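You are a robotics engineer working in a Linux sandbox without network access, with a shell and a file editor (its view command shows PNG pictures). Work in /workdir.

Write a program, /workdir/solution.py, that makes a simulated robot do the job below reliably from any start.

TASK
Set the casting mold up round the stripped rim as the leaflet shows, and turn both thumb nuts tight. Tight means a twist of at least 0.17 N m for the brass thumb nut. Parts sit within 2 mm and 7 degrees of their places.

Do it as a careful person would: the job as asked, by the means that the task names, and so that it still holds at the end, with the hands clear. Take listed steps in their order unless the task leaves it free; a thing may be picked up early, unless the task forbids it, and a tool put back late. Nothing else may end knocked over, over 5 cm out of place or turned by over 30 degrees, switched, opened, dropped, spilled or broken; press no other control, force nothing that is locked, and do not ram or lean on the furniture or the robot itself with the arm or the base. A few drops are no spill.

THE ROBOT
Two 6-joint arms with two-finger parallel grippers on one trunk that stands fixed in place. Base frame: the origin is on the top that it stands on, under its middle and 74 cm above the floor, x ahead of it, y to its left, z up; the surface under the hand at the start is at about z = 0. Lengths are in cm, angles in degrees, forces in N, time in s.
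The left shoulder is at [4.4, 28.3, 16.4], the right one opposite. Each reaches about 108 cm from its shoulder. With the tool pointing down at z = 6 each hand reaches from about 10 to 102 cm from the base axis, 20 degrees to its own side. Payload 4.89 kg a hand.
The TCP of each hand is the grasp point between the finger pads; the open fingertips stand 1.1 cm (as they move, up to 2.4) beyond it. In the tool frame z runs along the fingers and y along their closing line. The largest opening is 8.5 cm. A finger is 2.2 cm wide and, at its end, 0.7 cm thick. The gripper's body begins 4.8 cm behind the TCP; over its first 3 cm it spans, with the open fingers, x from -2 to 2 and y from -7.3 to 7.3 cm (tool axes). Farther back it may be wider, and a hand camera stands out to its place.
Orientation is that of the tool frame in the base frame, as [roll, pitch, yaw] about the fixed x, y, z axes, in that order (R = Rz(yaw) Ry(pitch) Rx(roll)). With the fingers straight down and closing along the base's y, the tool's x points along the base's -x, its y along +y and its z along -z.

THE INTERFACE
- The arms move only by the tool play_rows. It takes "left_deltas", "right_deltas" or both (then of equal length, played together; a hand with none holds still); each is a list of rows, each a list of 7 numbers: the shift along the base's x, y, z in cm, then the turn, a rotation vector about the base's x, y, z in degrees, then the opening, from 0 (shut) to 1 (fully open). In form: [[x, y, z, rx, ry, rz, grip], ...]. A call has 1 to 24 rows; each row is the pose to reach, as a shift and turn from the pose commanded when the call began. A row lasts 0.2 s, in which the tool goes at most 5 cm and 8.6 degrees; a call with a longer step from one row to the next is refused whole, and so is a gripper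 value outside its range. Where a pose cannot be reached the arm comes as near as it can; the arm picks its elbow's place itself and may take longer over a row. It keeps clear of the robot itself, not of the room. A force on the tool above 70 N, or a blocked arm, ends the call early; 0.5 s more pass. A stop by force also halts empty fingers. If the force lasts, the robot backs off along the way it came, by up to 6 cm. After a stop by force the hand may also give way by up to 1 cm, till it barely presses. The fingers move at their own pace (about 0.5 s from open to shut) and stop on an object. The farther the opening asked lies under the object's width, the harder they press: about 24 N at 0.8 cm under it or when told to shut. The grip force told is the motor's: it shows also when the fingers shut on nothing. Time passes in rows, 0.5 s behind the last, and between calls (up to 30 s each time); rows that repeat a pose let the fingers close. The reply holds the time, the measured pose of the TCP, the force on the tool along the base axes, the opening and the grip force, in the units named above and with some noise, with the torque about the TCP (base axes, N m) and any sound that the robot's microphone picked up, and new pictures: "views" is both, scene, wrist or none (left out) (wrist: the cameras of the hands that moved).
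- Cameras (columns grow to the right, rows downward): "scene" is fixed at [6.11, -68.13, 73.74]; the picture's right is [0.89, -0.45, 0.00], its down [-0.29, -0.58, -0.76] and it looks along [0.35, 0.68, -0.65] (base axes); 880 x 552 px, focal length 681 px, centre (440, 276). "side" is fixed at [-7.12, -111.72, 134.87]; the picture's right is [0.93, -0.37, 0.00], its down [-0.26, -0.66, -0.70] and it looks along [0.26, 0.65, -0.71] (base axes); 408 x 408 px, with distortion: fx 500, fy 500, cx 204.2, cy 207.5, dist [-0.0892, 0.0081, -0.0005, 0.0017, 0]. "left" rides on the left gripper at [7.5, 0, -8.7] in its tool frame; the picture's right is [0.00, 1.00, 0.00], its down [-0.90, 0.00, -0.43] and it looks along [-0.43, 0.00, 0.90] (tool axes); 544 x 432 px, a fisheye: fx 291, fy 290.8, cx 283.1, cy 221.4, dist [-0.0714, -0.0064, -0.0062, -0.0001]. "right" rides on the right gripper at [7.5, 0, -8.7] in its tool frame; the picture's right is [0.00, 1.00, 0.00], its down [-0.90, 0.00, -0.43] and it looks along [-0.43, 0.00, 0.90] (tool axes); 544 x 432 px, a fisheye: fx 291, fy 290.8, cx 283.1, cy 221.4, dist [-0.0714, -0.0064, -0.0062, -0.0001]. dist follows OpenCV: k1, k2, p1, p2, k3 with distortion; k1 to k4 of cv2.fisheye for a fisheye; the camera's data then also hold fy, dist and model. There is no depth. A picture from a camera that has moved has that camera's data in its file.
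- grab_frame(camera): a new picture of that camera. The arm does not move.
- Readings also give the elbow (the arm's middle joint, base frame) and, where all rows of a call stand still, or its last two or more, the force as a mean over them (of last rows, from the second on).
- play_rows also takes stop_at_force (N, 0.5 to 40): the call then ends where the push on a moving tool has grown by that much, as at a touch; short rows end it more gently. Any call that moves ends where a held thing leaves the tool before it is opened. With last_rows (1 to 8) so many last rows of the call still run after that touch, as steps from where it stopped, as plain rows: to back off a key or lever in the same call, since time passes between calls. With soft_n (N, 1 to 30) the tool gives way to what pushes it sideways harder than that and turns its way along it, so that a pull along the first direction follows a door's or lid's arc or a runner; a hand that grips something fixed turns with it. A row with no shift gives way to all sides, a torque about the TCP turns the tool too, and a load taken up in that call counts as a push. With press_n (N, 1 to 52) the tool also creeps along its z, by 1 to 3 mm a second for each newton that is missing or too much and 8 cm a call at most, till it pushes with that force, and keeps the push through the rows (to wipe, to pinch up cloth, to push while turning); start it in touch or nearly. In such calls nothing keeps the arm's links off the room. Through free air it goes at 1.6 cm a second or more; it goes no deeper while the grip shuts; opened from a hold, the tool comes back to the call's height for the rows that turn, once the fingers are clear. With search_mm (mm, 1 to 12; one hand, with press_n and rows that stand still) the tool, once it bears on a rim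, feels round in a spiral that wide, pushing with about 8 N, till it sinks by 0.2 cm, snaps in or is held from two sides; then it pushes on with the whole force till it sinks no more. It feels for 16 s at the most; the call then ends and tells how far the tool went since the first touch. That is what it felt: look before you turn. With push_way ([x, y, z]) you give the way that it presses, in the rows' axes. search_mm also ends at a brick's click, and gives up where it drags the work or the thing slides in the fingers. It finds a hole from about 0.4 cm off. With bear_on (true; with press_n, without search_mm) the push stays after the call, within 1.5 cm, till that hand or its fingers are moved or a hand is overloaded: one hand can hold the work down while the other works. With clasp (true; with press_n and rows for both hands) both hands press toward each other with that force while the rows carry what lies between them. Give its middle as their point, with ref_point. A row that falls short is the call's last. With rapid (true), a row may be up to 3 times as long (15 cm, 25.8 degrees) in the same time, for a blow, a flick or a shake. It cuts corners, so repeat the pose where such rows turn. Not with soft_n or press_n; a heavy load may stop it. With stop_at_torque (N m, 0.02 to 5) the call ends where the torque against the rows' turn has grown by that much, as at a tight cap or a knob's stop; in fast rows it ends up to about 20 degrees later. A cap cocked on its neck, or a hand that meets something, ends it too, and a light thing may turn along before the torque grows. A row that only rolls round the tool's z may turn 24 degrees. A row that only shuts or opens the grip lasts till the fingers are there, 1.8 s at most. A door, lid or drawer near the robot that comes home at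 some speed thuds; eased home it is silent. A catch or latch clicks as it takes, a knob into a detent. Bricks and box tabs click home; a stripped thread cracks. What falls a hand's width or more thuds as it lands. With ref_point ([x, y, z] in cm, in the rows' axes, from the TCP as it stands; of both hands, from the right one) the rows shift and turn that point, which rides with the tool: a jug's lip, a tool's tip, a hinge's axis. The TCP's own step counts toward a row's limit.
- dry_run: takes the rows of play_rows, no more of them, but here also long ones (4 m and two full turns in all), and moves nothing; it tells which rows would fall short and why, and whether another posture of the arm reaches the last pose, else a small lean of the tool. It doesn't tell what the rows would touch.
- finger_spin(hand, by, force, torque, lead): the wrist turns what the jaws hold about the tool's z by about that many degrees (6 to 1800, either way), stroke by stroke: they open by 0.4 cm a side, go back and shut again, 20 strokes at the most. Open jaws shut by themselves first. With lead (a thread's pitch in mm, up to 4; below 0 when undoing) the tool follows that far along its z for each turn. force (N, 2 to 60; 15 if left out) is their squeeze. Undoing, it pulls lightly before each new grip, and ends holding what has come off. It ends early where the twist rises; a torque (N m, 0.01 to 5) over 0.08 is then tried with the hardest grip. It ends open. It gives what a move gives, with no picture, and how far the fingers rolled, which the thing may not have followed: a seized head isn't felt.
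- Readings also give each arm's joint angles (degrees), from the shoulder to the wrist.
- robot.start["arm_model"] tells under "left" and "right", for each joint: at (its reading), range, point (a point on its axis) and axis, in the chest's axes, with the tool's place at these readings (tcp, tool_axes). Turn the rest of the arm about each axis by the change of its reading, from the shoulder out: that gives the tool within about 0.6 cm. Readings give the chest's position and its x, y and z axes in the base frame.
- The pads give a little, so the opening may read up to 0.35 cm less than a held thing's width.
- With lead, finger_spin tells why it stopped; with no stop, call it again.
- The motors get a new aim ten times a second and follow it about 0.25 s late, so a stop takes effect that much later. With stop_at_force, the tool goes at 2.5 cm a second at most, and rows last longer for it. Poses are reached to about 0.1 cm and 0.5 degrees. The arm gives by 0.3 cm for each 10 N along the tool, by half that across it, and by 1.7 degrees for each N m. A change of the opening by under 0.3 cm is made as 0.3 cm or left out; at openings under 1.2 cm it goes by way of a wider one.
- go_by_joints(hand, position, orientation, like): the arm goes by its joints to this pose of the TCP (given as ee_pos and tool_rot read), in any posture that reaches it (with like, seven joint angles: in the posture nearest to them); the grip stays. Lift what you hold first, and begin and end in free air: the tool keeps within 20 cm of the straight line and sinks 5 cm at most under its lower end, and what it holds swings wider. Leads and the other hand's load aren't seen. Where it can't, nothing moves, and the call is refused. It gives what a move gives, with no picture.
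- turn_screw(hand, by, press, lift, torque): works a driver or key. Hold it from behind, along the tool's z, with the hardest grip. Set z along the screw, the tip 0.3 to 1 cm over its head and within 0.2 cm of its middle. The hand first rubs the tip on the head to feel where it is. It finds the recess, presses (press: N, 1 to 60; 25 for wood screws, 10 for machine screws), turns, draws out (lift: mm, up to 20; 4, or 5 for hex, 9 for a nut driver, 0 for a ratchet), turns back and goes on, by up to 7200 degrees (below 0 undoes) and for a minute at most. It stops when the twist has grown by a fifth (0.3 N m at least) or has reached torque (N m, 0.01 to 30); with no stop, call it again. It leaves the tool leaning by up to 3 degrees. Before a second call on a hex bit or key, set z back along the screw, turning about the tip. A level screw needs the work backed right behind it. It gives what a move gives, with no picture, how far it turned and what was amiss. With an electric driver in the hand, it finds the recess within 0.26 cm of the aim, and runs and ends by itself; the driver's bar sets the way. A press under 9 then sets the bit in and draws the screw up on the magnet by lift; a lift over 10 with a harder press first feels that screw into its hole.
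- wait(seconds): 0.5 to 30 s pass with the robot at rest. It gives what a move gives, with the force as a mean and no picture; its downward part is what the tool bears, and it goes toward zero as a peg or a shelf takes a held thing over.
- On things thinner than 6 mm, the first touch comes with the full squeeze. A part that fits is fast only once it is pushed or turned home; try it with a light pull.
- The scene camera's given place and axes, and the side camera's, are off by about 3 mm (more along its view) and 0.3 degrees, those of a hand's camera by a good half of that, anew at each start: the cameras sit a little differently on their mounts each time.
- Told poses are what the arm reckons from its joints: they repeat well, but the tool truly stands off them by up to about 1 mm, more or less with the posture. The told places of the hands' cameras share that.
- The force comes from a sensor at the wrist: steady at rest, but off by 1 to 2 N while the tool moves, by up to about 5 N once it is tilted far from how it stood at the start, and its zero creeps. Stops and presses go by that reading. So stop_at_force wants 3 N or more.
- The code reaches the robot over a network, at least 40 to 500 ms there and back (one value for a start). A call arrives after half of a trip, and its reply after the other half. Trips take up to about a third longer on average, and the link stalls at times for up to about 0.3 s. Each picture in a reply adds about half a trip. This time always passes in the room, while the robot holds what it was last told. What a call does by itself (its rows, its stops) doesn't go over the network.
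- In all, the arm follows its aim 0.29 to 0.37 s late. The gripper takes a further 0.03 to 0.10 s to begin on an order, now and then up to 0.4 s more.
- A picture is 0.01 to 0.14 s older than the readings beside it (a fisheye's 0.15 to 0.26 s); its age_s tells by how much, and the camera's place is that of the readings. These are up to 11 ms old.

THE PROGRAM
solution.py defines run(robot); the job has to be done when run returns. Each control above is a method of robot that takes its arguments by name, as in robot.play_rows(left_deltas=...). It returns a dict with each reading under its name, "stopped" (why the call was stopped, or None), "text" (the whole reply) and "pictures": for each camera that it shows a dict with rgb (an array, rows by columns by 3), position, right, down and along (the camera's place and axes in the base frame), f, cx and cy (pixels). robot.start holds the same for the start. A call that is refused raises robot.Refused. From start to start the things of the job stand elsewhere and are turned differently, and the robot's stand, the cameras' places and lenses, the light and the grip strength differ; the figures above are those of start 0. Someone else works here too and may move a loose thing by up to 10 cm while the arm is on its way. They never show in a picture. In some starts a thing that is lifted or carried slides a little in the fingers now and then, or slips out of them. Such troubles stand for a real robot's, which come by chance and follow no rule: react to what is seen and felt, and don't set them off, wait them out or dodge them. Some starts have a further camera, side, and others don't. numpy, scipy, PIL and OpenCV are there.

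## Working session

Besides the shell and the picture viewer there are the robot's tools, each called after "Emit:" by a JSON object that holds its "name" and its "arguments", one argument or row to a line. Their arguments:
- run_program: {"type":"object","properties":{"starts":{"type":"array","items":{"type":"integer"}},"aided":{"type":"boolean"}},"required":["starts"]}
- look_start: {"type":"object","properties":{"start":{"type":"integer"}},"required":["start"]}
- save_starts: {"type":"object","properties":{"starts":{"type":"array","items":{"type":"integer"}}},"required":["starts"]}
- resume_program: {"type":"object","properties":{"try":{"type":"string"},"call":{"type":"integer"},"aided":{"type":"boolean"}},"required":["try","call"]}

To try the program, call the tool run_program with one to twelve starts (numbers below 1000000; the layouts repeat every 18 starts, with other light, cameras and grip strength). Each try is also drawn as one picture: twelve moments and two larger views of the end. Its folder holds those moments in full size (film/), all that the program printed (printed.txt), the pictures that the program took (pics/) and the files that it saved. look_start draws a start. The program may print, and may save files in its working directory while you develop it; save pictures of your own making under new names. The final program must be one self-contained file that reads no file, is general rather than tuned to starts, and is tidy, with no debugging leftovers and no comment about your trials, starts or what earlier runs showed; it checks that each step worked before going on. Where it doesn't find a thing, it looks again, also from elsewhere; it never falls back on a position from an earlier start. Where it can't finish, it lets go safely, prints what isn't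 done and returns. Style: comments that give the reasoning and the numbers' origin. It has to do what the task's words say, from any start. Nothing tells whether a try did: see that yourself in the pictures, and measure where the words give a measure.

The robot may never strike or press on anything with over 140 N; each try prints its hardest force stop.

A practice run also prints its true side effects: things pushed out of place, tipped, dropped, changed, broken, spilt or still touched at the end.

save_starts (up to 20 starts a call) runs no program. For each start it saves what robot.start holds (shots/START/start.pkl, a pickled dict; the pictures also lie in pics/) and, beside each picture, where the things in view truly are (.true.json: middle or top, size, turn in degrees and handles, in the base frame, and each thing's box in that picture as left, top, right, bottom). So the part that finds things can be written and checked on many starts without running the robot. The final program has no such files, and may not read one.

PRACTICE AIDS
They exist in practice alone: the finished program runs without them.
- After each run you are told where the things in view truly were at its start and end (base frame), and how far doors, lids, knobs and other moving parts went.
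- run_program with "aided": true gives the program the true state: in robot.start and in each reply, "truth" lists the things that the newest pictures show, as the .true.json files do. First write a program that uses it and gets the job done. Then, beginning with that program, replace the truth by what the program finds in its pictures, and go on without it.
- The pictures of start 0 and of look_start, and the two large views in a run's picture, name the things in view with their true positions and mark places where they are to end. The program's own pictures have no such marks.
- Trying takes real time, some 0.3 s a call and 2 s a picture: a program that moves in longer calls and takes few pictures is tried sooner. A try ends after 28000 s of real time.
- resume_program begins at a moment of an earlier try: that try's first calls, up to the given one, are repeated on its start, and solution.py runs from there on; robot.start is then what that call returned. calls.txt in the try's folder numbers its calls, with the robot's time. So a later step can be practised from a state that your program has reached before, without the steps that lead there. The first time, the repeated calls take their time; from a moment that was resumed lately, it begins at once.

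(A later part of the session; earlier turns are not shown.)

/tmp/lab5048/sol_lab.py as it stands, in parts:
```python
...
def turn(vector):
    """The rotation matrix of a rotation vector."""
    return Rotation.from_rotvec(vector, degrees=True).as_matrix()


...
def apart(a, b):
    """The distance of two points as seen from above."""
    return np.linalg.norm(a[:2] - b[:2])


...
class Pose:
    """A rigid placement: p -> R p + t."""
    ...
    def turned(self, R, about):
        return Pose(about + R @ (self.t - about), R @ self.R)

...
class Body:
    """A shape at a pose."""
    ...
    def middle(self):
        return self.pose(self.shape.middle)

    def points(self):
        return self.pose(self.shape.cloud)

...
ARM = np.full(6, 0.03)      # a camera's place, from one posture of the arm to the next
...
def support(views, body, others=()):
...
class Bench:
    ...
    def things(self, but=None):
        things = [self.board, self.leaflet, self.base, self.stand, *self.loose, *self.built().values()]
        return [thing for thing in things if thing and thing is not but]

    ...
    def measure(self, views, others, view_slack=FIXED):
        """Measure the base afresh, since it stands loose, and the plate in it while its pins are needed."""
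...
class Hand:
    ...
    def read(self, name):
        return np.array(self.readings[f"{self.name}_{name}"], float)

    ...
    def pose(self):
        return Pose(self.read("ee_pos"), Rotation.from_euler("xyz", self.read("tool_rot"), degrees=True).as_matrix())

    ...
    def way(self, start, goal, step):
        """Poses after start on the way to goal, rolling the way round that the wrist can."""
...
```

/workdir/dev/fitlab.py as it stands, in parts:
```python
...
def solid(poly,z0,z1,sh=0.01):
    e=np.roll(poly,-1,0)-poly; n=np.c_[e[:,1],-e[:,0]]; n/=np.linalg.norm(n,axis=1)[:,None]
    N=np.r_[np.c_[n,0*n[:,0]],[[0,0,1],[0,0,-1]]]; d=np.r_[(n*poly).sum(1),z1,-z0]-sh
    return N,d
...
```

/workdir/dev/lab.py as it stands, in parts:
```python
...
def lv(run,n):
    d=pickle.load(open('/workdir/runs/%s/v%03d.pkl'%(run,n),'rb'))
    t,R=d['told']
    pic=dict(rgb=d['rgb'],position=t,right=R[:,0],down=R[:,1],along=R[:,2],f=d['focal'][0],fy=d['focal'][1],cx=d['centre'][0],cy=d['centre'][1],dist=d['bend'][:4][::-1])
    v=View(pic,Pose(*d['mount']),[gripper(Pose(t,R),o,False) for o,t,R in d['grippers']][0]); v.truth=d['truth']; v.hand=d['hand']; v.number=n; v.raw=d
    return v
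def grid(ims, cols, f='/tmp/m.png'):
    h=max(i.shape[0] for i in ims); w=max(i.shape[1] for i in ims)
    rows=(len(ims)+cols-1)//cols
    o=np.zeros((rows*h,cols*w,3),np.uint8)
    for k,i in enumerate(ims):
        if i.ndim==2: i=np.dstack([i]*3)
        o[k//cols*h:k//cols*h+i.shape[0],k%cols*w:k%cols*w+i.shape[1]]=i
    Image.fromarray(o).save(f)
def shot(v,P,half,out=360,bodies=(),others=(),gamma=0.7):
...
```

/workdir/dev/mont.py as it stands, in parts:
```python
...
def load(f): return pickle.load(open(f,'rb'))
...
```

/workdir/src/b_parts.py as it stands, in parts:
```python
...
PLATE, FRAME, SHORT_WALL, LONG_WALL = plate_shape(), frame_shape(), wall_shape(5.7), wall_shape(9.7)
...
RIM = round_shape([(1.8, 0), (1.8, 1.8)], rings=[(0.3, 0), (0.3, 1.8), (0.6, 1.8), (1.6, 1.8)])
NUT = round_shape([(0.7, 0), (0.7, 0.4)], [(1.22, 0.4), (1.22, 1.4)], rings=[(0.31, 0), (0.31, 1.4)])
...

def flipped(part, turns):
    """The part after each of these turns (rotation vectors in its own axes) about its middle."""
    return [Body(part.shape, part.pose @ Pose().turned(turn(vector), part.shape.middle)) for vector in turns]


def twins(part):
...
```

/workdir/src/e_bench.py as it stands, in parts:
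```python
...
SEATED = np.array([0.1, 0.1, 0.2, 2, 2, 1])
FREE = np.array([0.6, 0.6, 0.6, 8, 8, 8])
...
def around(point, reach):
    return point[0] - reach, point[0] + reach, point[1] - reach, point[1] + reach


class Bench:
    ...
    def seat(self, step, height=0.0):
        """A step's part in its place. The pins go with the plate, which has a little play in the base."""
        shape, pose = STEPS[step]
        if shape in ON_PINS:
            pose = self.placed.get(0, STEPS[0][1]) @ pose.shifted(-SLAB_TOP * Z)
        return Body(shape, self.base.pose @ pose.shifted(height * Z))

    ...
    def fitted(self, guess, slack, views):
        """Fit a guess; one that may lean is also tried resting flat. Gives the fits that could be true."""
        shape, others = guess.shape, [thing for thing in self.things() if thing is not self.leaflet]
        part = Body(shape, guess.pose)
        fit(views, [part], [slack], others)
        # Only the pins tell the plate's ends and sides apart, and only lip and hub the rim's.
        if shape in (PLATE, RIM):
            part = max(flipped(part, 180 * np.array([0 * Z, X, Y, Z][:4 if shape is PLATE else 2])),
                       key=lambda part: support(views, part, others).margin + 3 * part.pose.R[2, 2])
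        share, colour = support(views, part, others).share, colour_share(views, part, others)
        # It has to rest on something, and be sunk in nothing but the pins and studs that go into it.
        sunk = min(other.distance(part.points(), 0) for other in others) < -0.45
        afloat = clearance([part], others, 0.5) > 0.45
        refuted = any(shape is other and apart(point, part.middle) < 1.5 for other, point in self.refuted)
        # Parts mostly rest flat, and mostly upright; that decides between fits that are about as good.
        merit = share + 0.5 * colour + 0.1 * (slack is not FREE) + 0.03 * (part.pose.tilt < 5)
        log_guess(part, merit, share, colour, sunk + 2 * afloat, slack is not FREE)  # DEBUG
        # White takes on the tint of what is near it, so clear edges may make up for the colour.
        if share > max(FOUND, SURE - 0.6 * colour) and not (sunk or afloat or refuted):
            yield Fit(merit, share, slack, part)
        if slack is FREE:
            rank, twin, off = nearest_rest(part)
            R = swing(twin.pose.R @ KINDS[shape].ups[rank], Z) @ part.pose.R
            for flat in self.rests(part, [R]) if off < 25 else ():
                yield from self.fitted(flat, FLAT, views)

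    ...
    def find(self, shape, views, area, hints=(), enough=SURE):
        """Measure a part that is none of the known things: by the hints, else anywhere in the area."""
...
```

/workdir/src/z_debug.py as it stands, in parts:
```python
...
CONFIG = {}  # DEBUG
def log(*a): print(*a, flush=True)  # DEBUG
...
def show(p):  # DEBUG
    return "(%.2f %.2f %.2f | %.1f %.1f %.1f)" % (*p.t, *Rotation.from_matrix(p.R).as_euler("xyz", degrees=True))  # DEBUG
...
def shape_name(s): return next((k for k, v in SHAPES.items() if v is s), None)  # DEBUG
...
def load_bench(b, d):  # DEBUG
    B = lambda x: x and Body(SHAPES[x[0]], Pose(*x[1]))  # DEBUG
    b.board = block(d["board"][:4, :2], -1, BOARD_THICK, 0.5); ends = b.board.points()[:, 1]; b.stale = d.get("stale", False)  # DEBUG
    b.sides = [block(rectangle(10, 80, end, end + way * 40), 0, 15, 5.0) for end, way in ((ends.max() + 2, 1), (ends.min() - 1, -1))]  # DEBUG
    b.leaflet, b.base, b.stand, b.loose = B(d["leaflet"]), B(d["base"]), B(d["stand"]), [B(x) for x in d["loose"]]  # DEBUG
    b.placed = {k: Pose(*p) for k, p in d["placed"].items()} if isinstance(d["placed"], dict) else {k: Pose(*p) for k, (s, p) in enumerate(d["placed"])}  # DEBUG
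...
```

```bash
cd /workdir; cat src/h_job.py
```

```text
# ---------------------------------------------------------------------------
# The job. One hand works at a time; the other is swung out of its way.
# ---------------------------------------------------------------------------

# From 29 cm up a camera covers about 30 by 60 cm, so these stops show each place three times or more.
SURVEY = (40, 22), (28, 12), (38, 2), (28, -10), (40, -16), (36, -32), (28, -24)
TWIST = 0.25        # N m; half as much again as the 0.17 that is asked
PITCH = 1.0         # mm, of the M6 studs
TRIES = 14          # looks at one part; each leads to one move with it


class Job:
    def __init__(self, robot):
        readings = dict(robot.start)
        self.hand, self.idle = Hand(robot, "left", readings), Hand(robot, "right", readings)
        self.bench = Bench()
        self.load = None        # the held part, with its pose in the tool's axes
        self.hold = None        # how it was taken
        self.failed = []        # the tool's poses in which taking a part went wrong
        self.twisted = {}       # for each nut that is on its thread, whether the wrist felt it go tight

    # --- Moving and looking ------------------------------------------------------

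    def room(self, pose, limit, opening, but=None, stretch=1.0, load=None):
        """The clearance of hand, wrist and load with the tool at that pose."""
        movers = [gripper(pose, opening), self.hand.wrist(pose)]
        movers += [Body(load.shape, pose @ load.pose)] if load else []
        sides = self.bench.sides if angle(pose.R[:, 2], -Z) > 20 else []
        return clearance(movers, self.bench.things(but) + sides, limit, stretch)

    def route(self, goal):
        """Up, across and down, no higher than it takes to pass 1.5 cm clear of everything."""
        hand = self.hand
        if apart(goal.t, hand.aim.t) < 0.5 and np.linalg.norm(turn_vector(goal.R @ hand.aim.R.T)) < 4:
            return (goal,)
        opening = hand.width if self.load else max(hand.width, hand.opening)
        for height in (*np.arange(goal.t[2], HIGH, 1.0), HIGH):
            corners = hand.aim.at_height(max(height, hand.aim.t[2])), goal.at_height(height)
            poses = corners[0], *hand.way(*corners, 2.0)
            if all(self.room(pose, 1.5, opening, load=self.load) >= 1.5 for pose in poses[::-1]):
                break
        return *corners, goal

    def look_from(self, pose):
        """Take a picture from that pose, or from the nearest that is free and in reach."""
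        hand = self.hand
        inward = ((35, 0, 0) - pose.t) * (1, 1, 0)
        for share in (0, 0.1, 0.2, 0.35, 0.5):
            there = hand.reachable(pose.shifted(share * inward))
            while self.bench.base and there.t[2] < HIGH and self.room(there, 2.0, FULL_OPEN) < 2.0:
                there = there.shifted(Z)
            if hand.reaches(there):
                return hand.look(*(self.route(there) if self.bench.base else [there]))
        raise Trouble(f"the {hand.name} hand can't get there to look")

    def look_at(self, body, turned=0):
        """Three pictures from a triangle over the body, so that no edge lies along all lines between them."""
        hand = self.hand
        hand.opening = FULL_OPEN
        roll = np.clip(hand.roll(hand.aim), -100, 100)
        yaw = hand.bearing(body.middle) + roll - np.copysign(turned, roll)
        above = Pose(body.middle, pointing(yaw)).at_height(max(body.points()[:, 2].max() + 7, 11))
        poses = [above @ Pose((x, y, 0)) for x, y in ((0, -7), (-8, 0), (0, 7))]
        if apart(poses[2].t, hand.aim.t) < apart(poses[0].t, hand.aim.t):
            poses.reverse()
        return [self.look_from(pose) for pose in poses]

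    def change_hands(self):
        self.hand.swing_to(PARKED)
        self.hand, self.idle = self.idle, self.hand
        self.hand.swing_to(0)

    # --- Getting to know the table -------------------------------------------------

    def survey(self):
        hand, bench = self.hand, self.bench
        hand.opening = FULL_OPEN
        hand.move(hand.aim.at_height(max(hand.aim.t[2], 29)))
        views = [self.look_from(Pose((x, y, 29), pointing(0))) for x, y in SURVEY]
        bench.find_fixtures(views)
        if not hand.mount:
            self.calibrate()
            for view in views:
                view.pose = view.told @ hand.mount
            bench.find_fixtures(views)
        bench.find_parts(views)
        log_bench(bench)  # DEBUG

    def calibrate(self):
        """The camera may sit 0.2 cm off its told place. Seen with the hand turned five ways, the base must stay
        where it is, and that tells the error. Each picture is fitted before the next, so none starts far off."""
        hand, bench, views, mount = self.hand, self.bench, [], Pose()
        hand.opening = FULL_OPEN
        base, others = Body(BASE, bench.base.pose), bench.things(bench.base)
        sight = turn(-(CAMERA_TILT - 5) * Y) @ Z        # a little over the fingers
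        for yaw, lean in ((0, 0), (50, 0), (-60, 0), (-90, 25), (-130, -15)):
            R = pointing(hand.side * yaw, lean)
            views.append(self.look_from(Pose(base.pose(3 * Z) - R @ (CAMERA_AT + 22 * sight), R)))
            for view in views:
                view.pose = view.told @ mount
            # The board's height is known, and tells how far the camera sits along its view.
            base.pose = levelled(base.pose).at_height(BOARD_THICK)
            mount = mount @ fit(views, [base], [FLAT * (1, 1, 0.02, 1, 1, 1)], others, WIDE,
                                view_slack=ARM, mount_slack=MOUNT)
        share = support(views, base, others).share
        log("mount", hand.name, show(mount), show(base.pose), "%.2f" % share)  # DEBUG
        if share < FOUND:
            bench.stale = True
            raise Trouble(f"the {hand.name} camera could not be checked on the base")
        hand.mount, bench.base = mount, base

    def candidate(self, step):
        """The loose part to use for a step: of two alike the nearer, which may also be in the other's way."""
        bench, shape = self.bench, STEPS[step][0]
        if bench.stale or not any(part.shape is shape for part in bench.loose):
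            self.survey()
        parts = [part for part in bench.loose if part.shape is shape]
        if not parts:
            bench.refuted = []
            raise Trouble("it is nowhere in sight")
        return min(parts, key=lambda part: apart(part.middle, bench.seat(step).middle))

    def inspect(self, step, part):
        """Look at a part from close by, and follow it if it has rolled on or been moved."""
        bench, shape, misses = self.bench, part.shape, 0
        for _ in range(4):
            if self.hand.distance(part.middle) < NEAREST + 0.5:
                self.change_hands()
            if not self.hand.mount:
                self.calibrate()
            views = self.look_at(part, 70 * misses)
            at_mold = bench.base.distance(part.middle[None] * (1, 1, 0) + Z, 2) < 2
            if at_mold:
                bench.measure(views, bench.loose, ARM)
            seats = [bench.seat(step, height) for height in (0, 0.6) if at_mold]
            bench.loose.remove(part)
            found = bench.find(shape, views, around(part.middle, 12 + shape.size[0] / 2),
                               [(seats, SEATED), ([part], FREE)])
            misses += not found
            if misses == 2:
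                break
            bench.loose.append(found or part)
            if found and apart(found.middle, part.middle) < 2.5:
                if at_mold:
                    bench.review(views)
                return found
            part = found or part
        bench.refuted.append((shape, part.middle))
        bench.stale = True
        raise Trouble("it is not where it was seen")

    # --- Picking up and putting down ---------------------------------------------------

    def approach(self, hold):
        """From where the hand comes down: with the fingertips over the part, sliding past the faces to be gripped."""
        closing = hold.tool.R[:, 1]
        up = unit(Z - closing * closing[2])
        lowest = hold.tool(Z * fingertip(hold.width))[2] - np.abs(hold.tool.R[2, :2]) @ (1.1, hold.width / 2 + 1)
        return hold.tool.shifted(up * max(hold.part.points()[:, 2].max() + 0.6 - lowest, 1) / up[2])

    def usable(self, holds, part, least=0.1):
        """The holds with room for the hand, each with the opening to come with; the roomiest and best first.
        Under the fingertips a quarter of the gap will do."""
        hand, rated = self.hand, []
        for hold in holds[:400]:
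            if abs(hand.roll(hold.tool)) > 160:
                continue
            for spare in (1.0, 0.5):
                opening = opening_for(hold.width, spare)
                gap = min(self.room(hold.tool, 0.5, width, part, 4.0) for width in (opening, hold.width))
                if gap > least:
                    break
            else:
                continue
            way = hand.way(hold.tool, self.approach(hold), 1.2)
            if (clearance([gripper(hold.tool, opening)], [hold.part], 0.1) > 0.05
                    and all(self.room(pose, 0.2, opening, part) > least for pose in way)):
                tried = sum(np.linalg.norm(pose(2 * (Y + Z)) - hold.tool(2 * (Y + Z))) < 0.7 for pose in self.failed)
                turning = abs(hand.roll(hold.tool) - hand.roll(hand.aim)) / 4000
                rated.append((hold.drawback - gap - 0.6 * spare + tried + turning, hold, opening))
            if len(rated) == 24:
                break
        return [rest for _, *rest in sorted(rated, key=lambda entry: entry[0])]

    def first_in_reach(self, holds, part, least=0.1):
        return next(((hold, opening) for hold, opening in self.usable(holds, part, least)[:8]
                     if self.hand.reaches(self.approach(hold), hold.tool)), None)

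    def choose_hold(self, part):
        """The hold that gets the part furthest on. In a tight place the fingers may have to brush past things."""
        for least, holds in ((least, holds) for least in (0.1, -0.2) for holds in ways_on(part)):
            if choice := self.first_in_reach(holds, part, least):
                return choice
        if self.idle.distance(part.middle) > NEAREST + 0.5:
            self.change_hands()
        raise Trouble("the hand can't get at it")

    def pick(self, part, hold, opening):
        hand, approach = self.hand, self.approach(hold)
        self.failed.append(hold.tool)
        hand.opening = opening
        hand.move(*self.route(approach), settle=1)
        # A touch just short of the goal is the board's edge or the like under a fingertip; the hold is still good.
        if hand.feel((hold.tool, 0.3)) and np.linalg.norm(hand.pose.t - hold.tool.t) > (0.45 if part.shape in ROUND else 0.2):
            hand.move(approach)
            raise Trouble("a finger met something on the way down")
        # 0.8 under the width gives the full grip, and on nothing the fingers don't swing down into the table.
        hand.set_opening(max(hold.width - 0.9, 0))
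        log("  grip", hand.name, show(hand.pose), "width", hold.width, hand.width, hand.read("contact_force"), "up", hold.up)  # DEBUG
        # The pads square the part up and centre it between them; the rest of the hand's error stays.
        error = hand.pose.inv() @ hold.tool
        held = Pose(error.t * (1, 0, 1), turn(turn_vector(error.R) * Y)) @ hold.tool.inv() @ hold.part.pose
        # No part weighs 3 N, so one that takes 8 N to lift is caught in something.
        lifted = hand.aim.shifted(unit(approach.t - hold.tool.t))
        if abs(hand.width - hold.width) > 0.25 or (hand.feel((lifted, 0.4), force=8) and self.gripping(hold)):
            hand.set_opening(opening)
            hand.move(approach)
            raise Trouble("the fingers didn't get it")
        self.failed.pop()
        self.bench.loose.remove(part)
        self.load, self.hold = Body(part.shape, held), hold
        self.check_load()

    def gripping(self, hold):
        return abs(self.hand.width - hold.width) < 0.3

    def check_load(self):
        if not self.gripping(self.hold):
            raise Trouble("it slipped out of the fingers")

    def let_go(self):
        """Open a little, note where the part is, and draw the fingers up clear of it."""
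        hand = self.hand
        part = Body(self.load.shape, hand.pose @ self.load.pose)
        hand.set_opening(opening_for(self.hold.width, 0.6))
        self.load = None
        self.bench.loose.append(part)
        hand.move(self.approach(self.hold._replace(tool=hand.aim, part=part)).shifted(Z))

    def free_spots(self):
        """Places on the board, those in the open and near the hand first, 4 cm apart."""
        bench, hand = self.bench, self.hand
        spots = at_height(np.mgrid[TABLE[0]:TABLE[1], TABLE[2]:TABLE[3]].reshape(2, -1).T, 0)
        reach = np.linalg.norm(spots[:, :2] - hand.pivot, axis=1)
        spots = spots[(bench.board.shape.solids[0].distance(spots, 10) < -3.5) & (reach > 32) & (reach < 65)]
        gaps = np.min([solid.distance(thing.pose.inv()(spots + Z * thing.pose(solid.middle)[2]), 100)
                       for thing in bench.things(bench.board) for solid in thing.shape.solids], 0)
        merits = np.minimum(gaps, 8) - 0.04 * np.linalg.norm(spots - hand.aim.t, axis=1)
        chosen = []
        for spot in spots[np.argsort(-merits)]:
            if len(chosen) < 14 and all(apart(spot, other) >= 4 for other in chosen):
                chosen.append(spot)
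        return chosen

    def put_down(self, up):
        """Put the held part on a free spot of the board, with its direction up pointing up,
        and if possible turned so that the hand can take it on from there."""
        hand, load, bench = self.hand, self.load, self.bench
        R = hand.aim.R @ load.pose.R
        opening = opening_for(self.hold.width)
        turns = [turn(yaw * Z) @ swing(R @ up, Z) @ R for yaw in sorted(range(-150, 181, 30), key=abs)]
        rank = [tuple(other) for other in KINDS[load.shape].ups].index(tuple(up))
        for picky, spot, R in itertools.product((True, False), self.free_spots(), turns):
            part = resting(load.shape, R, spot, BOARD_THICK)
            goal = part.pose @ load.pose.inv()
            over = goal.shifted(1.5 * Z)
            if (abs(hand.roll(goal)) > 160 or clearance([part], bench.things(bench.board), 1.0, 2.0) < 1.0
                    or self.room(goal.shifted(0.6 * Z), 0.8, opening, bench.board) < 0.8
                    or not hand.reaches(goal.shifted(5 * Z), goal)):
                continue
            if picky and not self.first_in_reach(next(itertools.islice(ways_on(part), rank, None))[:8], None):
                continue
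            log("  put down", show(part.pose), "tool", show(goal), "picky", picky)  # DEBUG
            hand.move(*self.route(over))
            self.check_load()
            # Slowly at the end: it may hang lower than it was taken, and a fingertip may touch first.
            hand.feel((goal.shifted(0.8 * Z), 0.2), (goal.shifted(-0.3 * Z), 0.06), force=3)
            log("  touched at %.2f" % (hand.pose.t[2] - goal.t[2]), hand.width, hand.read("contact_force"))  # DEBUG
            return self.let_go()
        raise Trouble("there is no room to put it down")

    # --- Building ------------------------------------------------------------------------

    def tool_at(self, step, yaw):
        """The tool's pose with the held part in its seat, turned by yaw."""
        return self.bench.seat(step).pose @ level(0, 0, 0, yaw) @ self.load.pose.inv()

    def choose_yaw(self, step):
        """How to turn the part in its seat so that the fingers have room, and hide least of the base."""
        hand, shape, options = self.hand, self.load.shape, []
        for yaw in ANY if shape in ROUND else (0,) if shape is PLATE else (0, 180):
            pose = self.tool_at(step, yaw).shifted(Z * (KINDS[shape].rest + 0.15))
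            gap = min(self.room(pose, 0.5, opening, stretch=4.0) for opening in (hand.width, opening_for(hand.width)))
            drawback = (0.005 * apart(pose(CAMERA_AT), self.bench.base.middle) + 10 * (abs(hand.roll(pose)) > 160)
                        + abs(hand.roll(pose) - hand.roll(hand.aim)) / 4000)
            options.append((drawback - gap, yaw))
        return min(options)[1]

    def line_up(self, step, yaw):
        """Hold the part 1.2 cm over where it would first touch. One picture then shows both the base and how the
        part sits in the fingers, in which it may have slid down. Returns the tool's pose at the seat."""
        hand, shape = self.hand, self.load.shape
        for _ in range(3):
            hover = self.tool_at(step, yaw).shifted(Z * (KINDS[shape].entry + 1.2))
            view = hand.look(*self.route(hover))
            self.check_load()
            parts = [Body(shape, hand.pose @ self.load.pose.shifted(slid * Z)) for slid in (0, 0.35, 0.7, 1.05)]
            # The pads leave it no play across them; it can only shift and swing between them.
            for part in parts:
                fit([view], [part], [np.array([0.06, 0.04, 0.15, 0.2, 1.2, 0.3])], (), FINE, hand.pose.R)
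            supports = [support([view], part) for part in parts]
            best = np.argmax([found.margin + 2 * (k == 0) for k, found in enumerate(supports)])
            before = self.load.middle  # DEBUG
            if supports[best].share > 0.4:
                self.load.pose = hand.pose.inv() @ parts[best].pose
            log("  in hand", view.number, (self.load.middle - before).round(2), "tilt %.1f" % (hand.pose @ self.load.pose).tilt, ["%d/%d" % found for found in supports])  # DEBUG
            self.bench.measure([view], [Body(shape, hand.pose @ self.load.pose), *self.bench.loose])
            goal = self.tool_at(step, yaw)
            if apart(goal.t, hover.t) < 0.3:
                return goal
        raise Trouble("it could not be lined up")

    def insert(self, step):
        """Lower the held part into its seat and let go. Its play is about 0.05 cm, no more than the arm's
        scatter, so where it catches on the way in, the hand feels round for the hole."""
        hand, kind = self.hand, KINDS[self.load.shape]
        yaw = self.choose_yaw(step)
        for _ in range(2):
            goal = self.line_up(step, yaw)
            legs = [(kind.entry + 0.3, 0.2), (kind.entry - 0.35, 0.1), (kind.rest + 0.4, 0.3), (kind.rest - 0.3, 0.1)]
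            hand.feel(*((goal.shifted(z * Z), pace) for z, pace in (legs if kind.entry - kind.rest > 1 else legs[::3])))
            short = lambda: hand.pose.t[2] - goal.t[2] - kind.rest
            log("  down", (goal.R.T @ (hand.pose.t - goal.t)).round(2), "short %.2f" % short(), show(hand.pose))  # DEBUG
            caught = short() < 0.2 or (self.gripping(self.hold) and hand.search())
            log("  search", (goal.R.T @ (hand.pose.t - goal.t)).round(2), "short %.2f" % short(), caught, hand.width) if "search" in LOG["last"] else 0  # DEBUG
            # Whether it really sits is seen afterwards.
            if caught or short() < max(0.35, (kind.entry - kind.rest) / 2) or not self.gripping(self.hold):
                return self.let_go()
            hand.move(hand.aim.at_height(goal.t[2] + kind.entry + 1.2))
        raise Trouble("it doesn't go into its place")

    def tighten(self, step, nut):
        """Run a nut down its stud, six turns, and on until the wrist feels the twist."""
        hand, kind = self.hand, KINDS[NUT]
        at = self.bench.seat(step).pose.at_height(nut.pose.t[2] + kind.tip + fingertip(kind.width)).t
        grasp = Pose(at, pointing(hand.bearing(at)))
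        hand.opening = opening_for(kind.width)
        hand.move(*self.route(grasp.shifted(2.5 * Z)), settle=1)
        if hand.feel((grasp, 0.3)):
            raise Trouble("a finger met something on the way down")
        # A call makes about three turns.
        for _ in range(4):
            reply = hand.call("finger_spin", hand=hand.name, by=1080, lead=PITCH, torque=TWIST)
            hand.aim, hand.opening = hand.pose, hand.width
            self.twisted[step] = "torque asked for" in reply["text"]
            log("  spin", reply["fingers rolled"], reply["stopped"], show(hand.pose), hand.width)  # DEBUG
            if self.twisted[step]:
                break
        hand.move(hand.aim.shifted(3 * Z))

    def advance(self, step):
        """Look at the step's part, and either find the step done or make the next move with it."""
        part = self.inspect(step, self.candidate(step))
        height = self.bench.over_seat(step, part)
        log("  part", show(part.pose), "over seat %.2f" % height)  # DEBUG
        if height < 0.3 and (part.shape is not NUT or self.twisted.get(step)):
            self.bench.accept(step, part)
        # A nut that is on its thread must not be pulled at, whatever the pictures say.
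        elif part.shape is NUT and (height < 0.9 or (step in self.twisted
                                                     and apart(part.middle, self.bench.seat(step).middle) < 0.5)):
            self.tighten(step, part)
        else:
            hold, opening = self.choose_hold(part)
            self.pick(part, hold, opening)
            if hold.up is None:
                self.insert(step)
            else:
                self.put_down(hold.up)

    # --- The whole -------------------------------------------------------------------------

    def free_hand(self):
        """After trouble: put down what is still held, or note where it fell from, and get the hand up."""
        hand = self.hand
        if self.load and self.gripping(self.hold):
            part = Body(self.load.shape, hand.pose @ self.load.pose)
            ups = KINDS[part.shape].ups
            self.put_down(ups[0] if self.hold.up is None else min(ups, key=lambda up: angle(part.pose.R @ up, Z)))
        elif self.load:
            self.bench.loose.append(Body(self.load.shape, hand.pose @ self.load.pose))
            self.load = None
        hand.move(hand.aim.at_height(max(hand.aim.t[2], 16)))

    def run(self):
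        names = [KINDS[shape].name for shape, _ in STEPS]
        to_do = lambda: [step for step in range(len(STEPS)) if step not in self.bench.placed]
        tries, troubled = collections.Counter(), False
        log_start(self)  # DEBUG
        while to_do() and tries[step := to_do()[0]] < TRIES:
            tries[step] += 1
            try:
                log_step(self, step, names[step])  # DEBUG
                if troubled:
                    self.free_hand()
                self.idle.swing_to(PARKED)
                troubled = False
                self.advance(step)
            except Trouble as trouble:
                print(f"{names[step]}: {trouble}")
                troubled = True
        try:
            self.free_hand()
            log_end(self)  # DEBUG
            for hand in (self.hand, self.idle):
                hand.swing_to(0)
        except Trouble as trouble:
            print(f"leaving the work: {trouble}")
        print("Not done: " + ", ".join(names[step] for step in to_do()) if to_do()
              else "The mold is set up and both nuts are tight.")


def run(robot):
    Job(robot).run()
```

```bash
cd /workdir; cat src/z_debug.py; cat dev/lab.py; cat dev/sum.sh; cat dev/l43.py; cat dev/l38.py
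```

```text
import os, pickle, time, warnings; warnings.simplefilter('ignore', UserWarning)  # DEBUG
LOG = {"n": 0, "calls": 0, "t0": time.process_time(), "last": ""}  # DEBUG
CONFIG = {}  # DEBUG
def log(*a): print(*a, flush=True)  # DEBUG
def log_call(hand, control, arguments, reply):  # DEBUG
    if control == "dry_run":  # DEBUG
        if "fall short" in reply["text"]: print("   dry", hand.name, np.round(list(arguments.values())[0][-1], 0), reply["text"][:200].replace("\n", " "), file=open("trace.txt", "a"))  # DEBUG
        return  # DEBUG
    LOG["calls"] += 1; LOG["clock"] = reply["clock"]; LOG["last"] = " ".join(arguments)  # DEBUG
    with open("trace.txt", "a") as f: print(LOG["calls"], reply["clock"], hand.name, control, {k: (len(v) if "deltas" in k else v) for k, v in arguments.items()}, show(hand.pose), hand.width, hand.read("contact_force"), [l[:300] for l in reply["text"].split("\n") if not l.startswith(("left_", "right_", "left j", "right j", "chest", "truth", "clock"))], file=f)  # DEBUG
def log_view(hand, view):  # DEBUG
    LOG["n"] += 1; view.number = LOG["n"]; m = hand.mount or Pose()  # DEBUG
    pickle.dump(dict(rgb=view.image.astype(np.uint8), told=(view.told.t, view.told.R), mount=(m.t, m.R), hand=hand.name, grippers=[(hand.width, hand.pose.t, hand.pose.R)], truth=hand.readings.get("truth"), focal=view.focal, centre=view.centre, bend=view.bend, clock=LOG["clock"]), open("v%03d.pkl" % LOG["n"], "wb"))  # DEBUG
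def show(p):  # DEBUG
    return "(%.2f %.2f %.2f | %.1f %.1f %.1f)" % (*p.t, *Rotation.from_matrix(p.R).as_euler("xyz", degrees=True))  # DEBUG
SHAPES = {k: v for k, v in dict(globals()).items() if isinstance(v, Shape)}  # DEBUG
def shape_name(s): return next((k for k, v in SHAPES.items() if v is s), None)  # DEBUG
def log_bench(b):  # DEBUG
    log("bench base", show(b.base.pose), "stand", b.stand and show(b.stand.pose), "leaflet", b.leaflet and show(b.leaflet.pose), "board x %.1f" % b.board.points()[:, 0].min())  # DEBUG
    log("  ", "; ".join("%s %.1f %.1f" % (shape_name(p.shape), *p.middle[:2]) + (" t%.0f" % p.pose.tilt) * bool(p.pose.tilt > 5) for p in b.loose))  # DEBUG
GUESSES = []  # DEBUG
def log_guess(part, *a): GUESSES.append((*a, part))  # DEBUG
def log_fits(shape, views, fits):  # DEBUG
    if len(views) < 5 and not CONFIG.get("quiet"):  # DEBUG
        best = sorted(GUESSES, key=lambda g: -g[0])[:1]  # DEBUG
        log("  find", views[0].number, shape_name(shape), "guesses", len(GUESSES), ["%.2f/%.2f%s t%.0f" % (f.merit, f.share, "free" * (f.slack is FREE), f.part.pose.tilt) for f in sorted(fits, key=lambda f: -f.merit)[:3]] or ["none: %.2f %.2f col %.2f bad %d flat %d" % g[:5] for g in best])  # DEBUG
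    if not CONFIG.get("keep"): GUESSES.clear()  # DEBUG
def dump_state(job):  # DEBUG
    b = job.bench; P = lambda p: p and (p.t, p.R); B = lambda x: x and (shape_name(x.shape), P(x.pose))  # DEBUG
    return dict(hand=job.hand.name, hands={h.name: (P(h.mount), P(h.aim), h.opening) for h in (job.hand, job.idle)}, board=b.board and b.board.shape.solids[0].points[:8], leaflet=B(b.leaflet), base=B(b.base), stand=B(b.stand), loose=[B(x) for x in b.loose], placed={k: P(p) for k, p in b.placed.items()}, load=B(job.load), view=LOG["n"], twisted=job.twisted, stale=b.stale, calls=LOG["calls"])  # DEBUG
def load_bench(b, d):  # DEBUG
    B = lambda x: x and Body(SHAPES[x[0]], Pose(*x[1]))  # DEBUG
    b.board = block(d["board"][:4, :2], -1, BOARD_THICK, 0.5); ends = b.board.points()[:, 1]; b.stale = d.get("stale", False)  # DEBUG
    b.sides = [block(rectangle(10, 80, end, end + way * 40), 0, 15, 5.0) for end, way in ((ends.max() + 2, 1), (ends.min() - 1, -1))]  # DEBUG
    b.leaflet, b.base, b.stand, b.loose = B(d["leaflet"]), B(d["base"]), B(d["stand"]), [B(x) for x in d["loose"]]  # DEBUG
    b.placed = {k: Pose(*p) for k, p in d["placed"].items()} if isinstance(d["placed"], dict) else {k: Pose(*p) for k, (s, p) in enumerate(d["placed"])}  # DEBUG
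def load_state(job, d):  # DEBUG
    if job.hand.name != d["hand"]: job.hand, job.idle = job.idle, job.hand  # DEBUG
    for h in (job.hand, job.idle):  # DEBUG
        m, a, h.opening = d["hands"][h.name]; h.mount, h.aim = m and Pose(*m), Pose(*a)  # DEBUG
    load_bench(job.bench, d); job.twisted = d.get("twisted", {})  # DEBUG
    if d["load"]: job.bench.loose.append(Body(SHAPES[d["load"][0]], job.hand.pose @ Pose(*d["load"][1])))  # DEBUG
def log_step(job, step, what):  # DEBUG
    if step >= CONFIG.get("last", 99): raise SystemExit  # DEBUG
    log("==", step, what, "clock", LOG.get("clock"), "view", LOG["n"], "cpu %.0f" % (time.process_time() - LOG["t0"]))  # DEBUG
    pickle.dump(dump_state(job), open("state_%03d.pkl" % LOG["n"], "wb"))  # DEBUG
def log_start(job):  # DEBUG
    if CONFIG.get("state"): load_state(job, pickle.load(open(CONFIG["state"], "rb")))  # DEBUG
    start = int("".join(c for c in os.getcwd().split("start")[-1] if c.isdigit()) or 0)  # DEBUG
    drops = list(CONFIG.get("drops", {}).get(start, ())); rng = np.random.default_rng(start); line_up = job.line_up  # DEBUG
    def dropping(step, yaw):  # DEBUG
        if step not in drops: return line_up(step, yaw)  # DEBUG
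        drops.remove(step); hand = job.hand; grip = hand.opening  # DEBUG
        a, b, c = job.route(job.tool_at(step, yaw).shifted(Z * (KINDS[job.load.shape].entry + 1.2))); hand.move(a)  # DEBUG
        poses = hand.way(a, b, 4.2)[:22]; cut = int(rng.uniform(0.3, 1.0) * len(poses)); rows = hand.rows((poses + poses[-1:] * 2)[:cut + 3])  # DEBUG
        for r in rows[hand.name + "_deltas"][cut:]: r[6] = min(1, (job.hold.width + 0.8) / FULL_OPEN)  # DEBUG
        hand.call("play_rows", **rows); hand.aim = hand.pose; log("  INJECTED DROP at", show(hand.pose)); job.hold = job.hold._replace(width=-5)  # DEBUG
        raise Trouble("dropped on purpose")  # DEBUG
    job.line_up = dropping  # DEBUG
def log_end(job):  # DEBUG
    hand = job.hand  # DEBUG
    for step in (10, 11) if CONFIG.get("undo") and len(job.bench.placed) == 12 else ():  # DEBUG
        at = job.bench.seat(step).pose.t + Z * (0.45 + fingertip(2.4)); grasp = Pose(at, pointing(hand.bearing(at))); hand.opening = 3.4  # DEBUG
        hand.move(*job.route(grasp.shifted(2.5 * Z)), settle=1); hand.feel((grasp, 0.3)); zero = hand.read("ft_torque")[2]; hand.set_opening(0)  # DEBUG
        def state():  # DEBUG
            hand.move(hand.aim, settle=1, picture=True); t = hand.readings.get("truth") or []  # DEBUG
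            nut = min((x for x in t if "nut" in x["name"]), key=lambda x: apart(np.array(x["centre"]), at), default={}); base = next((x for x in t if "mold base" in x["name"]), {})  # DEBUG
            return "%.1f: T%.3f nut %s base %s" % (wrap(yaw_and_lean(hand.pose.R)[0] - yaw_and_lean(grasp.R)[0]), hand.read("ft_torque")[2] - zero, nut.get("yaw"), base.get("yaw"))  # DEBUG
        log("UNDO", step, "force", hand.read("grip_force"), state())  # DEBUG
        for a in CONFIG["undo"]:  # DEBUG
            hand.move(grasp.turned(turn(a * Z), at)); log("UNDO   ", a, state())  # DEBUG
        hand.set_opening(3.6); hand.move(hand.aim.shifted(4 * Z))  # DEBUG
import sys, pickle, glob, types, os
os.environ["OMP_NUM_THREADS"]=os.environ["OPENBLAS_NUM_THREADS"]="1"
sys.path.insert(0,'/workdir/dev')
from PIL import Image
_src=''.join(open(f).read() for f in sorted(glob.glob('/workdir/src/[a-y]_*.py')))+open('/workdir/src/z_debug.py').read()
os.makedirs("/tmp/lab%d"%os.getpid(),exist_ok=True); open("/tmp/lab%d/sol_lab.py"%os.getpid(),"w").write(_src); sys.path.insert(0,"/tmp/lab%d"%os.getpid())
from sol_lab import *
import sol_lab as S
def lv(run,n):
    d=pickle.load(open('/workdir/runs/%s/v%03d.pkl'%(run,n),'rb'))
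    t,R=d['told']
    pic=dict(rgb=d['rgb'],position=t,right=R[:,0],down=R[:,1],along=R[:,2],f=d['focal'][0],fy=d['focal'][1],cx=d['centre'][0],cy=d['centre'][1],dist=d['bend'][:4][::-1])
    v=View(pic,Pose(*d['mount']),[gripper(Pose(t,R),o,False) for o,t,R in d['grippers']][0]); v.truth=d['truth']; v.hand=d['hand']; v.number=n; v.raw=d
    return v
def grid(ims, cols, f='/tmp/m.png'):
    h=max(i.shape[0] for i in ims); w=max(i.shape[1] for i in ims)
    rows=(len(ims)+cols-1)//cols
    o=np.zeros((rows*h,cols*w,3),np.uint8)
    for k,i in enumerate(ims):
        if i.ndim==2: i=np.dstack([i]*3)
        o[k//cols*h:k//cols*h+i.shape[0],k%cols*w:k%cols*w+i.shape[1]]=i
    Image.fromarray(o).save(f)
def shot(v,P,half,out=360,bodies=(),others=(),gamma=0.7):
    q=v.project(np.array(P,float)); k=2*half/out
    M=np.array([[k,0,q[0]-half],[0,k,q[1]-half]])
    im=cv2.warpAffine(v.image,M,(out,out),flags=cv2.INTER_CUBIC|cv2.WARP_INVERSE_MAP)
    im=np.ascontiguousarray((255*(np.clip(im,0,255)/255)**gamma).astype(np.uint8))
    for b in bodies:
        p,px,n=v.edges(b,[o for o in (*bodies,*others) if o is not b])
        if len(p)<1: continue
        off,st=v.nearest_edge(px,n,1.5)
        for a,o,s in zip(px,off,st):
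            cv2.circle(im,tuple(((a-q+half)/k).round().astype(int).tolist()),1,(0,255,0) if abs(o)<0.8 and s>2.5 else (255,0,255),-1)
    cv2.putText(im,str(getattr(v,'number','')),(3,14),0,0.5,(255,255,255),1)
    return im

NAMES = {'green pattern plate': 'PLATE', 'stripped master rim': 'RIM', 'red pouring cone': 'CONE', 'yellow register dome': 'DOME', 'long mold wall': 'LONG_WALL',
        'short mold wall': 'SHORT_WALL', 'black clamp frame': 'FRAME', 'brass thumb nut': 'NUT', 'mold base': 'BASE', 'slotted wall stand': 'STAND'}
def survey(start, run='006'):
    vs=[]; truth=[]
    for k in range(3):
        for h in ('left','right'):
            d=pickle.load(open('/workdir/runs/%s_start%d/s%d_%s.pkl'%(run,start,k,h),'rb'))
            r=d['reading'] if 'reading' in d else d
            g=[gripper(Pose(r[n+'_ee_pos'],Rotation.from_euler('xyz',r[n+'_tool_rot'],degrees=True).as_matrix()),r[n+'_width'],False) for n in (h,)][0]
            vs.append(View(d,Pose(),g)); vs[-1].hand=h
            for t in d['truth']:
                if not any(t['name']==u['name'] and np.linalg.norm(np.array(t['centre'])-u['centre'])<0.5 for u in truth): truth.append(t)
    return vs,truth
#!/bin/bash
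# compact log of a run: troubles, searches, put-downs, poor fits
for d in /workdir/runs/$1_start*; do echo "--- $(basename $d)"; python3 - $d <<'P'
import sys,re
out=[]
for l in open(sys.argv[1]+'/printed.txt'):
    l=l.rstrip()
    if l.startswith('=='): out.append('\n'+' '.join(l.split()[1:3])[:9]+'@'+l.split('view ')[1].split()[0]+':')
    elif l.startswith('  find'):
        m=re.search(r"guesses (\d+) \['([^']*)'",l); out.append(' F%s[%s]'%(m.group(1),m.group(2)) if m else l)
    elif l.startswith('  base'):
        if float(l.split()[-1])<0.55: out.append(' BASE'+l.split()[-1])
    elif l.startswith('  part'):
        if 'inf' not in l: out.append(' over'+l.split()[-1])
        else: out.append(' at(%s)'%' '.join('%.1f'%float(x) for x in l.split('(')[1].split()[:3]))
    elif l.startswith('  grip'): out.append(' %s w%s'%(l.split()[1][0].upper(),l.split('width ')[1].split()[1])+('' if l.endswith('None') else ' up'+l.split('up ')[1].replace(' ','')))
    elif l.startswith('  in hand'): out.append(' hand'+re.sub(r' +',' ',l[l.index('['):l.index(']')+1]))
    elif l.startswith('  down'): out.append(' short'+l.split('short ')[1].split()[0])
    elif l.startswith('  search'): out.append(' SEARCH'+re.sub(r' +',' ',l[8:]))
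    elif l.startswith('  spin'): out.append(' spin'+l.split()[1]+('T' if 'torque' in l else ''))
    elif l.startswith('  put down'): out.append(' put(%s)'%' '.join(l.split('(')[1].split()[:2]))
    elif l.startswith('  touched'): out.append(' touch'+l.split()[2])
    elif l.startswith('bench'): out.append(' SURVEY')
    elif l.startswith('   '): pass
    elif l.startswith('mount'): out.append(' mount'+l.split()[-1])
    else: out.append(' <<%s>>'%l.strip()[:110])
txt=''.join(out).split('\n'); res=[]
for t in txt:
    if res and t.split('@')[0]==res[-1].split('@')[0] and '<<' not in res[-1]: res[-1]+=' |'+t.split(':',1)[1]
    else: res.append(t)
print('\n'.join(r for r in res if r and (len(sys.argv)>2 or True)))
P
done
from lab import *
run='020_start1'; ims=[]
for n,P in ((131,(37.5,-1.8,5.2)),(132,(37.5,-1.8,5.2)),(133,(37.5,-1.8,5.2)),(134,(25.1,-2.8,1.3)),(135,(25.1,-2.8,1.3)),(136,(25.1,-2.8,1.3)),(138,(38.3,3,7.7)),(139,(38.3,3,7.7)),(140,(38.3,3,7.7)),(128,(29.2,-12.4,1.3)),(129,(29.2,-12.4,1.3)),(130,(29.2,-12.4,1.3))):
    v=lv(run,n); print(n,[(t['centre'],t['tilt']) for t in v.truth if 'nut' in t['name']]); ims.append(shot(v,P,40,300))
grid(ims,6)
from lab import *
from l32 import CASES
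import time
start=pickle.load(open('../shots/5/start.pkl','rb'))
class Mock:
    Refused=KeyError
    def __init__(s): s.start=dict(start); s.r=dict(start); s.n=0
    def dry_run(s,**k): s.n+=1; return {'text':'ok'}
    def play_rows(s,**k):
        name='left' if 'left_deltas' in k else 'right'; rows=k[name+'_deltas']; h=job.hand
        prev=[0]*6
        for r in rows:
            assert np.linalg.norm(np.array(r[:3])-prev[:3])<5 and np.linalg.norm(turn_vector(turn(r[3:6])@turn(prev[3:6]).T))<8.6,(prev,r); prev=r
        r=rows[-1]; p=Pose(h.aim.t+r[:3],turn(r[3:6])@h.aim.R)
        w=r[6]*FULL_OPEN; w=max(w,s.width) if s.width else w
        return {name+'_ee_pos':p.t,name+'_tool_rot':Rotation.from_matrix(p.R).as_euler('xyz',degrees=True),name+'_width':w,'stopped':None,'text':'','clock':0}
CONFIG['quiet']=1
extra={}
os.chdir('/tmp')
for run,n,shape,P in CASES+[('016_start2',54,PLATE,'flip'),('016_start4',27,NUT,'flip'),('016_start4',27,CONE,'flip'),('016_start4',27,CONE,'lie')]:
    rob=Mock(); rob.width=0; job=Job(rob); b=job.bench; load_bench(b,pickle.load(open('/workdir/runs/%s/drop_%d.pkl'%(run,n),'rb')))
    job.hand.aim=Pose((32,0,16),pointing(0)); job.hand.opening=FULL_OPEN
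    if isinstance(P,str): part=resting(shape,turn(30*Z)@turn((180 if P=='flip' else 80)*Y),np.array((26,2,0.)),0.6)
    else:
        part=b.find(shape,[lv(run,n+k) for k in (1,2,3)],around(P,12))
    b.loose.append(part); print('---',run,n,KINDS[shape].name,'tilt %.0f'%part.pose.tilt)
    for k in range(4):
        t0=time.time(); rob.n=0
        try:
            hold,opening=job.choose_hold(part)
            print('   hold up',hold.up is not None and hold.up.round(1),'w',hold.width,opening,'draw %.2f lean %.0f cam %.0f'%(hold.drawback,angle(hold.tool.R[:,2],-Z),angle(hold.tool.R[:,0],Z)-90),'t %.1f'%(time.time()-t0),end='')
            if hold.up is None: print(); break
            rob.width=hold.width; S.log=lambda *a:print(*a,end='') if 'put' in a[0] else 0
            job.pick(part,hold,opening); job.put_down(hold.up); rob.width=0; part=b.loose[-1]; part.pose=part.pose.shifted(0.3*Z); print(' t %.1f'%(time.time()-t0),'dry',rob.n)
        except Trouble as e: print('TROUBLE',e,'t %.1f'%(time.time()-t0)); break
```

```bash
cd /workdir; python3 - <<'E'
import re
def sub(f,a,b):
    s=open(f).read(); assert s.count(a)==1,(f,a,s.count(a)); open(f,'w').write(s.replace(a,b))
sub('src/b_parts.py','''def flipped(part, turns):
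    """The part after each of these turns (rotation vectors in its own axes) about its middle."""
    return [Body(part.shape, part.pose @ Pose().turned(turn(vector), part.shape.middle)) for vector in turns]
''','''def flipped(part, turns):
    """The part after each of these turns (rotation vectors in its own axes) about the middle of its bulk."""
    bulk = max(part.shape.solids, key=lambda solid: solid.radius).middle if part.shape is NUT else part.shape.middle
    return [Body(part.shape, part.pose @ Pose().turned(turn(vector), bulk)) for vector in turns]
''')
sub('src/b_parts.py','''    bulk = max(part.shape.solids, key=lambda solid: solid.radius).middle if part.shape is NUT else part.shape.middle
''','''    bulk = NUT.solids[1].middle if part.shape is NUT else part.shape.middle
''')
sub('src/e_bench.py','''        # Only the pins tell the plate's ends and sides apart, and only lip and hub the rim's.
        if shape in (PLATE, RIM):
            part = max(flipped(part, 180 * np.array([0 * Z, X, Y, Z][:4 if shape is PLATE else 2])),
                       key=lambda part: support(views, part, others).margin + 3 * part.pose.R[2, 2])
''','''        # Only the pins tell the plate's ends and sides apart, only lip and hub the rim's, only the collar a nut's.
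        if shape in (PLATE, RIM, NUT):
            ways = flipped(part, 180 * np.array([0 * Z, X, Y, Z][:4 if shape is PLATE else 2]))
            merits = [support(views, way, others).margin + 3 * way.pose.R[2, 2] for way in ways]
            log_flip(shape, ways, merits)  # DEBUG
            part = ways[np.argmax(merits)]
''')
s=open('src/z_debug.py').read()
s+='''def log_flip(shape, ways, merits):  # DEBUG
    if CONFIG.get("flips"): log("    flip", shape_name(shape), [(int(w.pose.tilt), round(float(w.points()[:, 2].min()), 2), round(float(m), 1)) for w, m in zip(ways, merits)])  # DEBUG
'''
open('src/z_debug.py','w').write(s)
E
ls runs/020_start1/state_1[2-4]*; cat > dev/l44.py <<'E'
from lab import *
CONFIG['flips']=1
run='020_start1'
for n,P in ((127,(29.2,-12.4,1.3)),(130,(37.5,-1.8,5.2)),(133,(25.1,-2.8,1.3)),(137,(38.3,3,7.7))):
    f='/workdir/runs/%s/state_%03d.pkl'%(run,n)
    if not os.path.exists(f): print('no',f); continue
    b=Bench(); load_bench(b,pickle.load(open(f,'rb')))
    part=min((p for p in b.loose if p.shape is NUT),key=lambda p:apart(p.middle,np.array(P))); b.loose.remove(part)
    vs=[lv(run,n+k) for k in (1,2,3)]
    print('---',n,show(part.pose),[(t['centre'],t['tilt']) for t in vs[0].truth if 'nut' in t['name']])
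    seats=[b.seat(10,h) for h in (0,0.6)] if n==137 else []
    f=b.find(NUT,vs,around(part.middle,13),[(seats,SEATED),([part],FREE)]); print(f and show(f.pose))
E
cd dev; python3 l44.py
```

```text
runs/020_start1/state_124.pkl
runs/020_start1/state_127.pkl
runs/020_start1/state_130.pkl
runs/020_start1/state_133.pkl
runs/020_start1/state_137.pkl
runs/020_start1/state_140.pkl
runs/020_start1/state_143.pkl
runs/020_start1/state_146.pkl
runs/020_start1/state_149.pkl
--- 127 (29.24 -12.51 0.62 | -0.0 -0.0 -0.0) [([29.2, -12.4, 1.3], 0), ([25.4, -29.6, 1.3], 0)]
    flip NUT [(0, 0.61, 148.2), (179, 1.0, 130.8)]
    flip NUT [(0, 0.62, 146.6), (179, 1.02, 129.4)]
  find 128 NUT guesses 2 ['1.40/0.91 t0', '1.31/0.92free t1']
(29.24 -12.44 0.63 | -0.0 0.0 -0.0)
--- 130 (25.49 -29.70 0.58 | -0.0 0.0 -0.0) [([37.5, -1.7, 5.3], 136), ([25.4, -29.6, 1.3], 0)]
    flip NUT [(0, 0.58, 3.0), (179, 0.98, -3.0)]
    flip NUT [(0, 0.6, 3.0), (179, 1.0, -3.0)]
  find 131 NUT guesses 2 ['none: 0.13 0.00 col 0.00 bad 0 flat 1']
None
--- 133 (24.99 -2.00 1.28 | -0.1 -0.2 -33.2) [([25.1, -2.7, 1.3], 180), ([25.4, -29.6, 1.3], 0)]
    flip NUT [(4, 1.39, 20.2), (175, 1.75, 7.4)]
    flip NUT [(0, 0.58, 15.2), (179, 0.98, -12.2)]
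    flip NUT [(2, 0.19, 117.8), (177, 0.57, 187.2)]
    flip NUT [(179, 0.64, 210.0), (0, 0.24, 130.2)]
  find 134 NUT guesses 4 ['1.30/0.88 t180', '1.18/0.85free t177']
(25.15 -2.75 2.05 | 180.0 -0.0 -0.0)
--- 137 (38.34 2.92 7.22 | 0.1 -0.2 74.9) [([38.3, 3.0, 7.7], 180), ([25.4, -29.6, 1.3], 0)]
    flip NUT [(1, 6.63, 125.2), (178, 7.01, 172.4)]
    flip NUT [(1, 7.58, 45.2), (178, 7.97, 48.8)]
  find 138 NUT guesses 2 ['1.22/0.80 t178', '0.91/0.51 t179']
(38.32 2.91 8.48 | -179.5 0.9 -90.0)
```

```bash
cd /workdir/dev; cat > l44.py <<'E'
from lab import *
run='020_start1'; CONFIG['keep']=1
b=Bench(); d=pickle.load(open('/workdir/runs/%s/state_130.pkl'%run,'rb')); load_bench(b,d)
vs=[lv(run,130+k) for k in (1,2,3)]
b.measure(vs,b.loose,ARM)
f=b.find(NUT,vs,around(np.array((37.5,-1.8)),13)); print(f and (show(f.pose),f.middle,f.pose.tilt))
for g in sorted(S.GUESSES,key=lambda g:-g[0])[:8]: print(np.round(g[:5],2),g[5].middle.round(2),int(g[5].pose.tilt))
grid([shot(v,f.middle,35,400,[f],b.things()) for v in vs]+[shot(v,f.middle,35,400) for v in vs],3)
E
python3 l44.py; grep -A8 "view 130" ../runs/020_start1/printed.txt | head -20
```

```text
  base 131 (38.35 -4.04 0.53 | -0.1 -0.0 -90.0) 0.76
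  find 131 NUT guesses 142 ['1.13/0.54 t0', '1.13/0.53 t0', '1.11/0.53 t0']
('(37.51 -1.81 4.67 | -0.0 0.0 51.9)', array([37.50817135, -1.81489947,  5.37243698]), np.float64(0.0026919348435677703))
[1.13 0.54 0.93 0.   1.  ] [37.51 -1.81  5.37] 0
[1.13 0.53 0.94 0.   1.  ] [37.51 -1.82  5.38] 0
[1.11 0.54 0.94 1.   1.  ] [37.36 -1.89  4.14] 90
[1.11 0.53 0.9  0.   1.  ] [37.51 -1.82  5.37] 0
[1.09 0.5  0.93 0.   1.  ] [37.57 -1.87  5.  ] 0
[1.08 0.53 0.91 1.   1.  ] [37.31 -1.8   4.1 ] 89
[1.08 0.53 0.9  1.   1.  ] [37.7  -1.82  4.11] 90
[1.07 0.53 0.88 1.   1.  ] [37.68 -1.85  4.03] 179
== 10 nut clock 850.7 view 130 cpu 77
  base 131 (38.35 -4.04 0.53 | -0.1 -0.0 -90.0) 0.77
  find 131 NUT guesses 158 ['1.14/0.54 t0', '1.13/0.53 t0', '1.12/0.52 t0']
  part (37.51 -1.82 4.67 | -0.0 0.0 66.1) over seat inf
  grip left (38.32 -2.29 7.66 | -180.0 0.1 146.8) width 2.4 2.4 [-0.7  1.4  5.5] up [0. 0. 1.]
  put down (25.00 -2.00 0.60 | -0.0 -0.0 -33.3) tool (25.78 -2.52 3.59 | -180.0 0.1 146.7) picky True
  touched at 0.68 2.36 [-1.  -0.1  0.9]
== 10 nut clock 899.8 view 133 cpu 98
  find 134 NUT guesses 4 ['1.22/0.78 t0', '1.20/0.85free t3']
```

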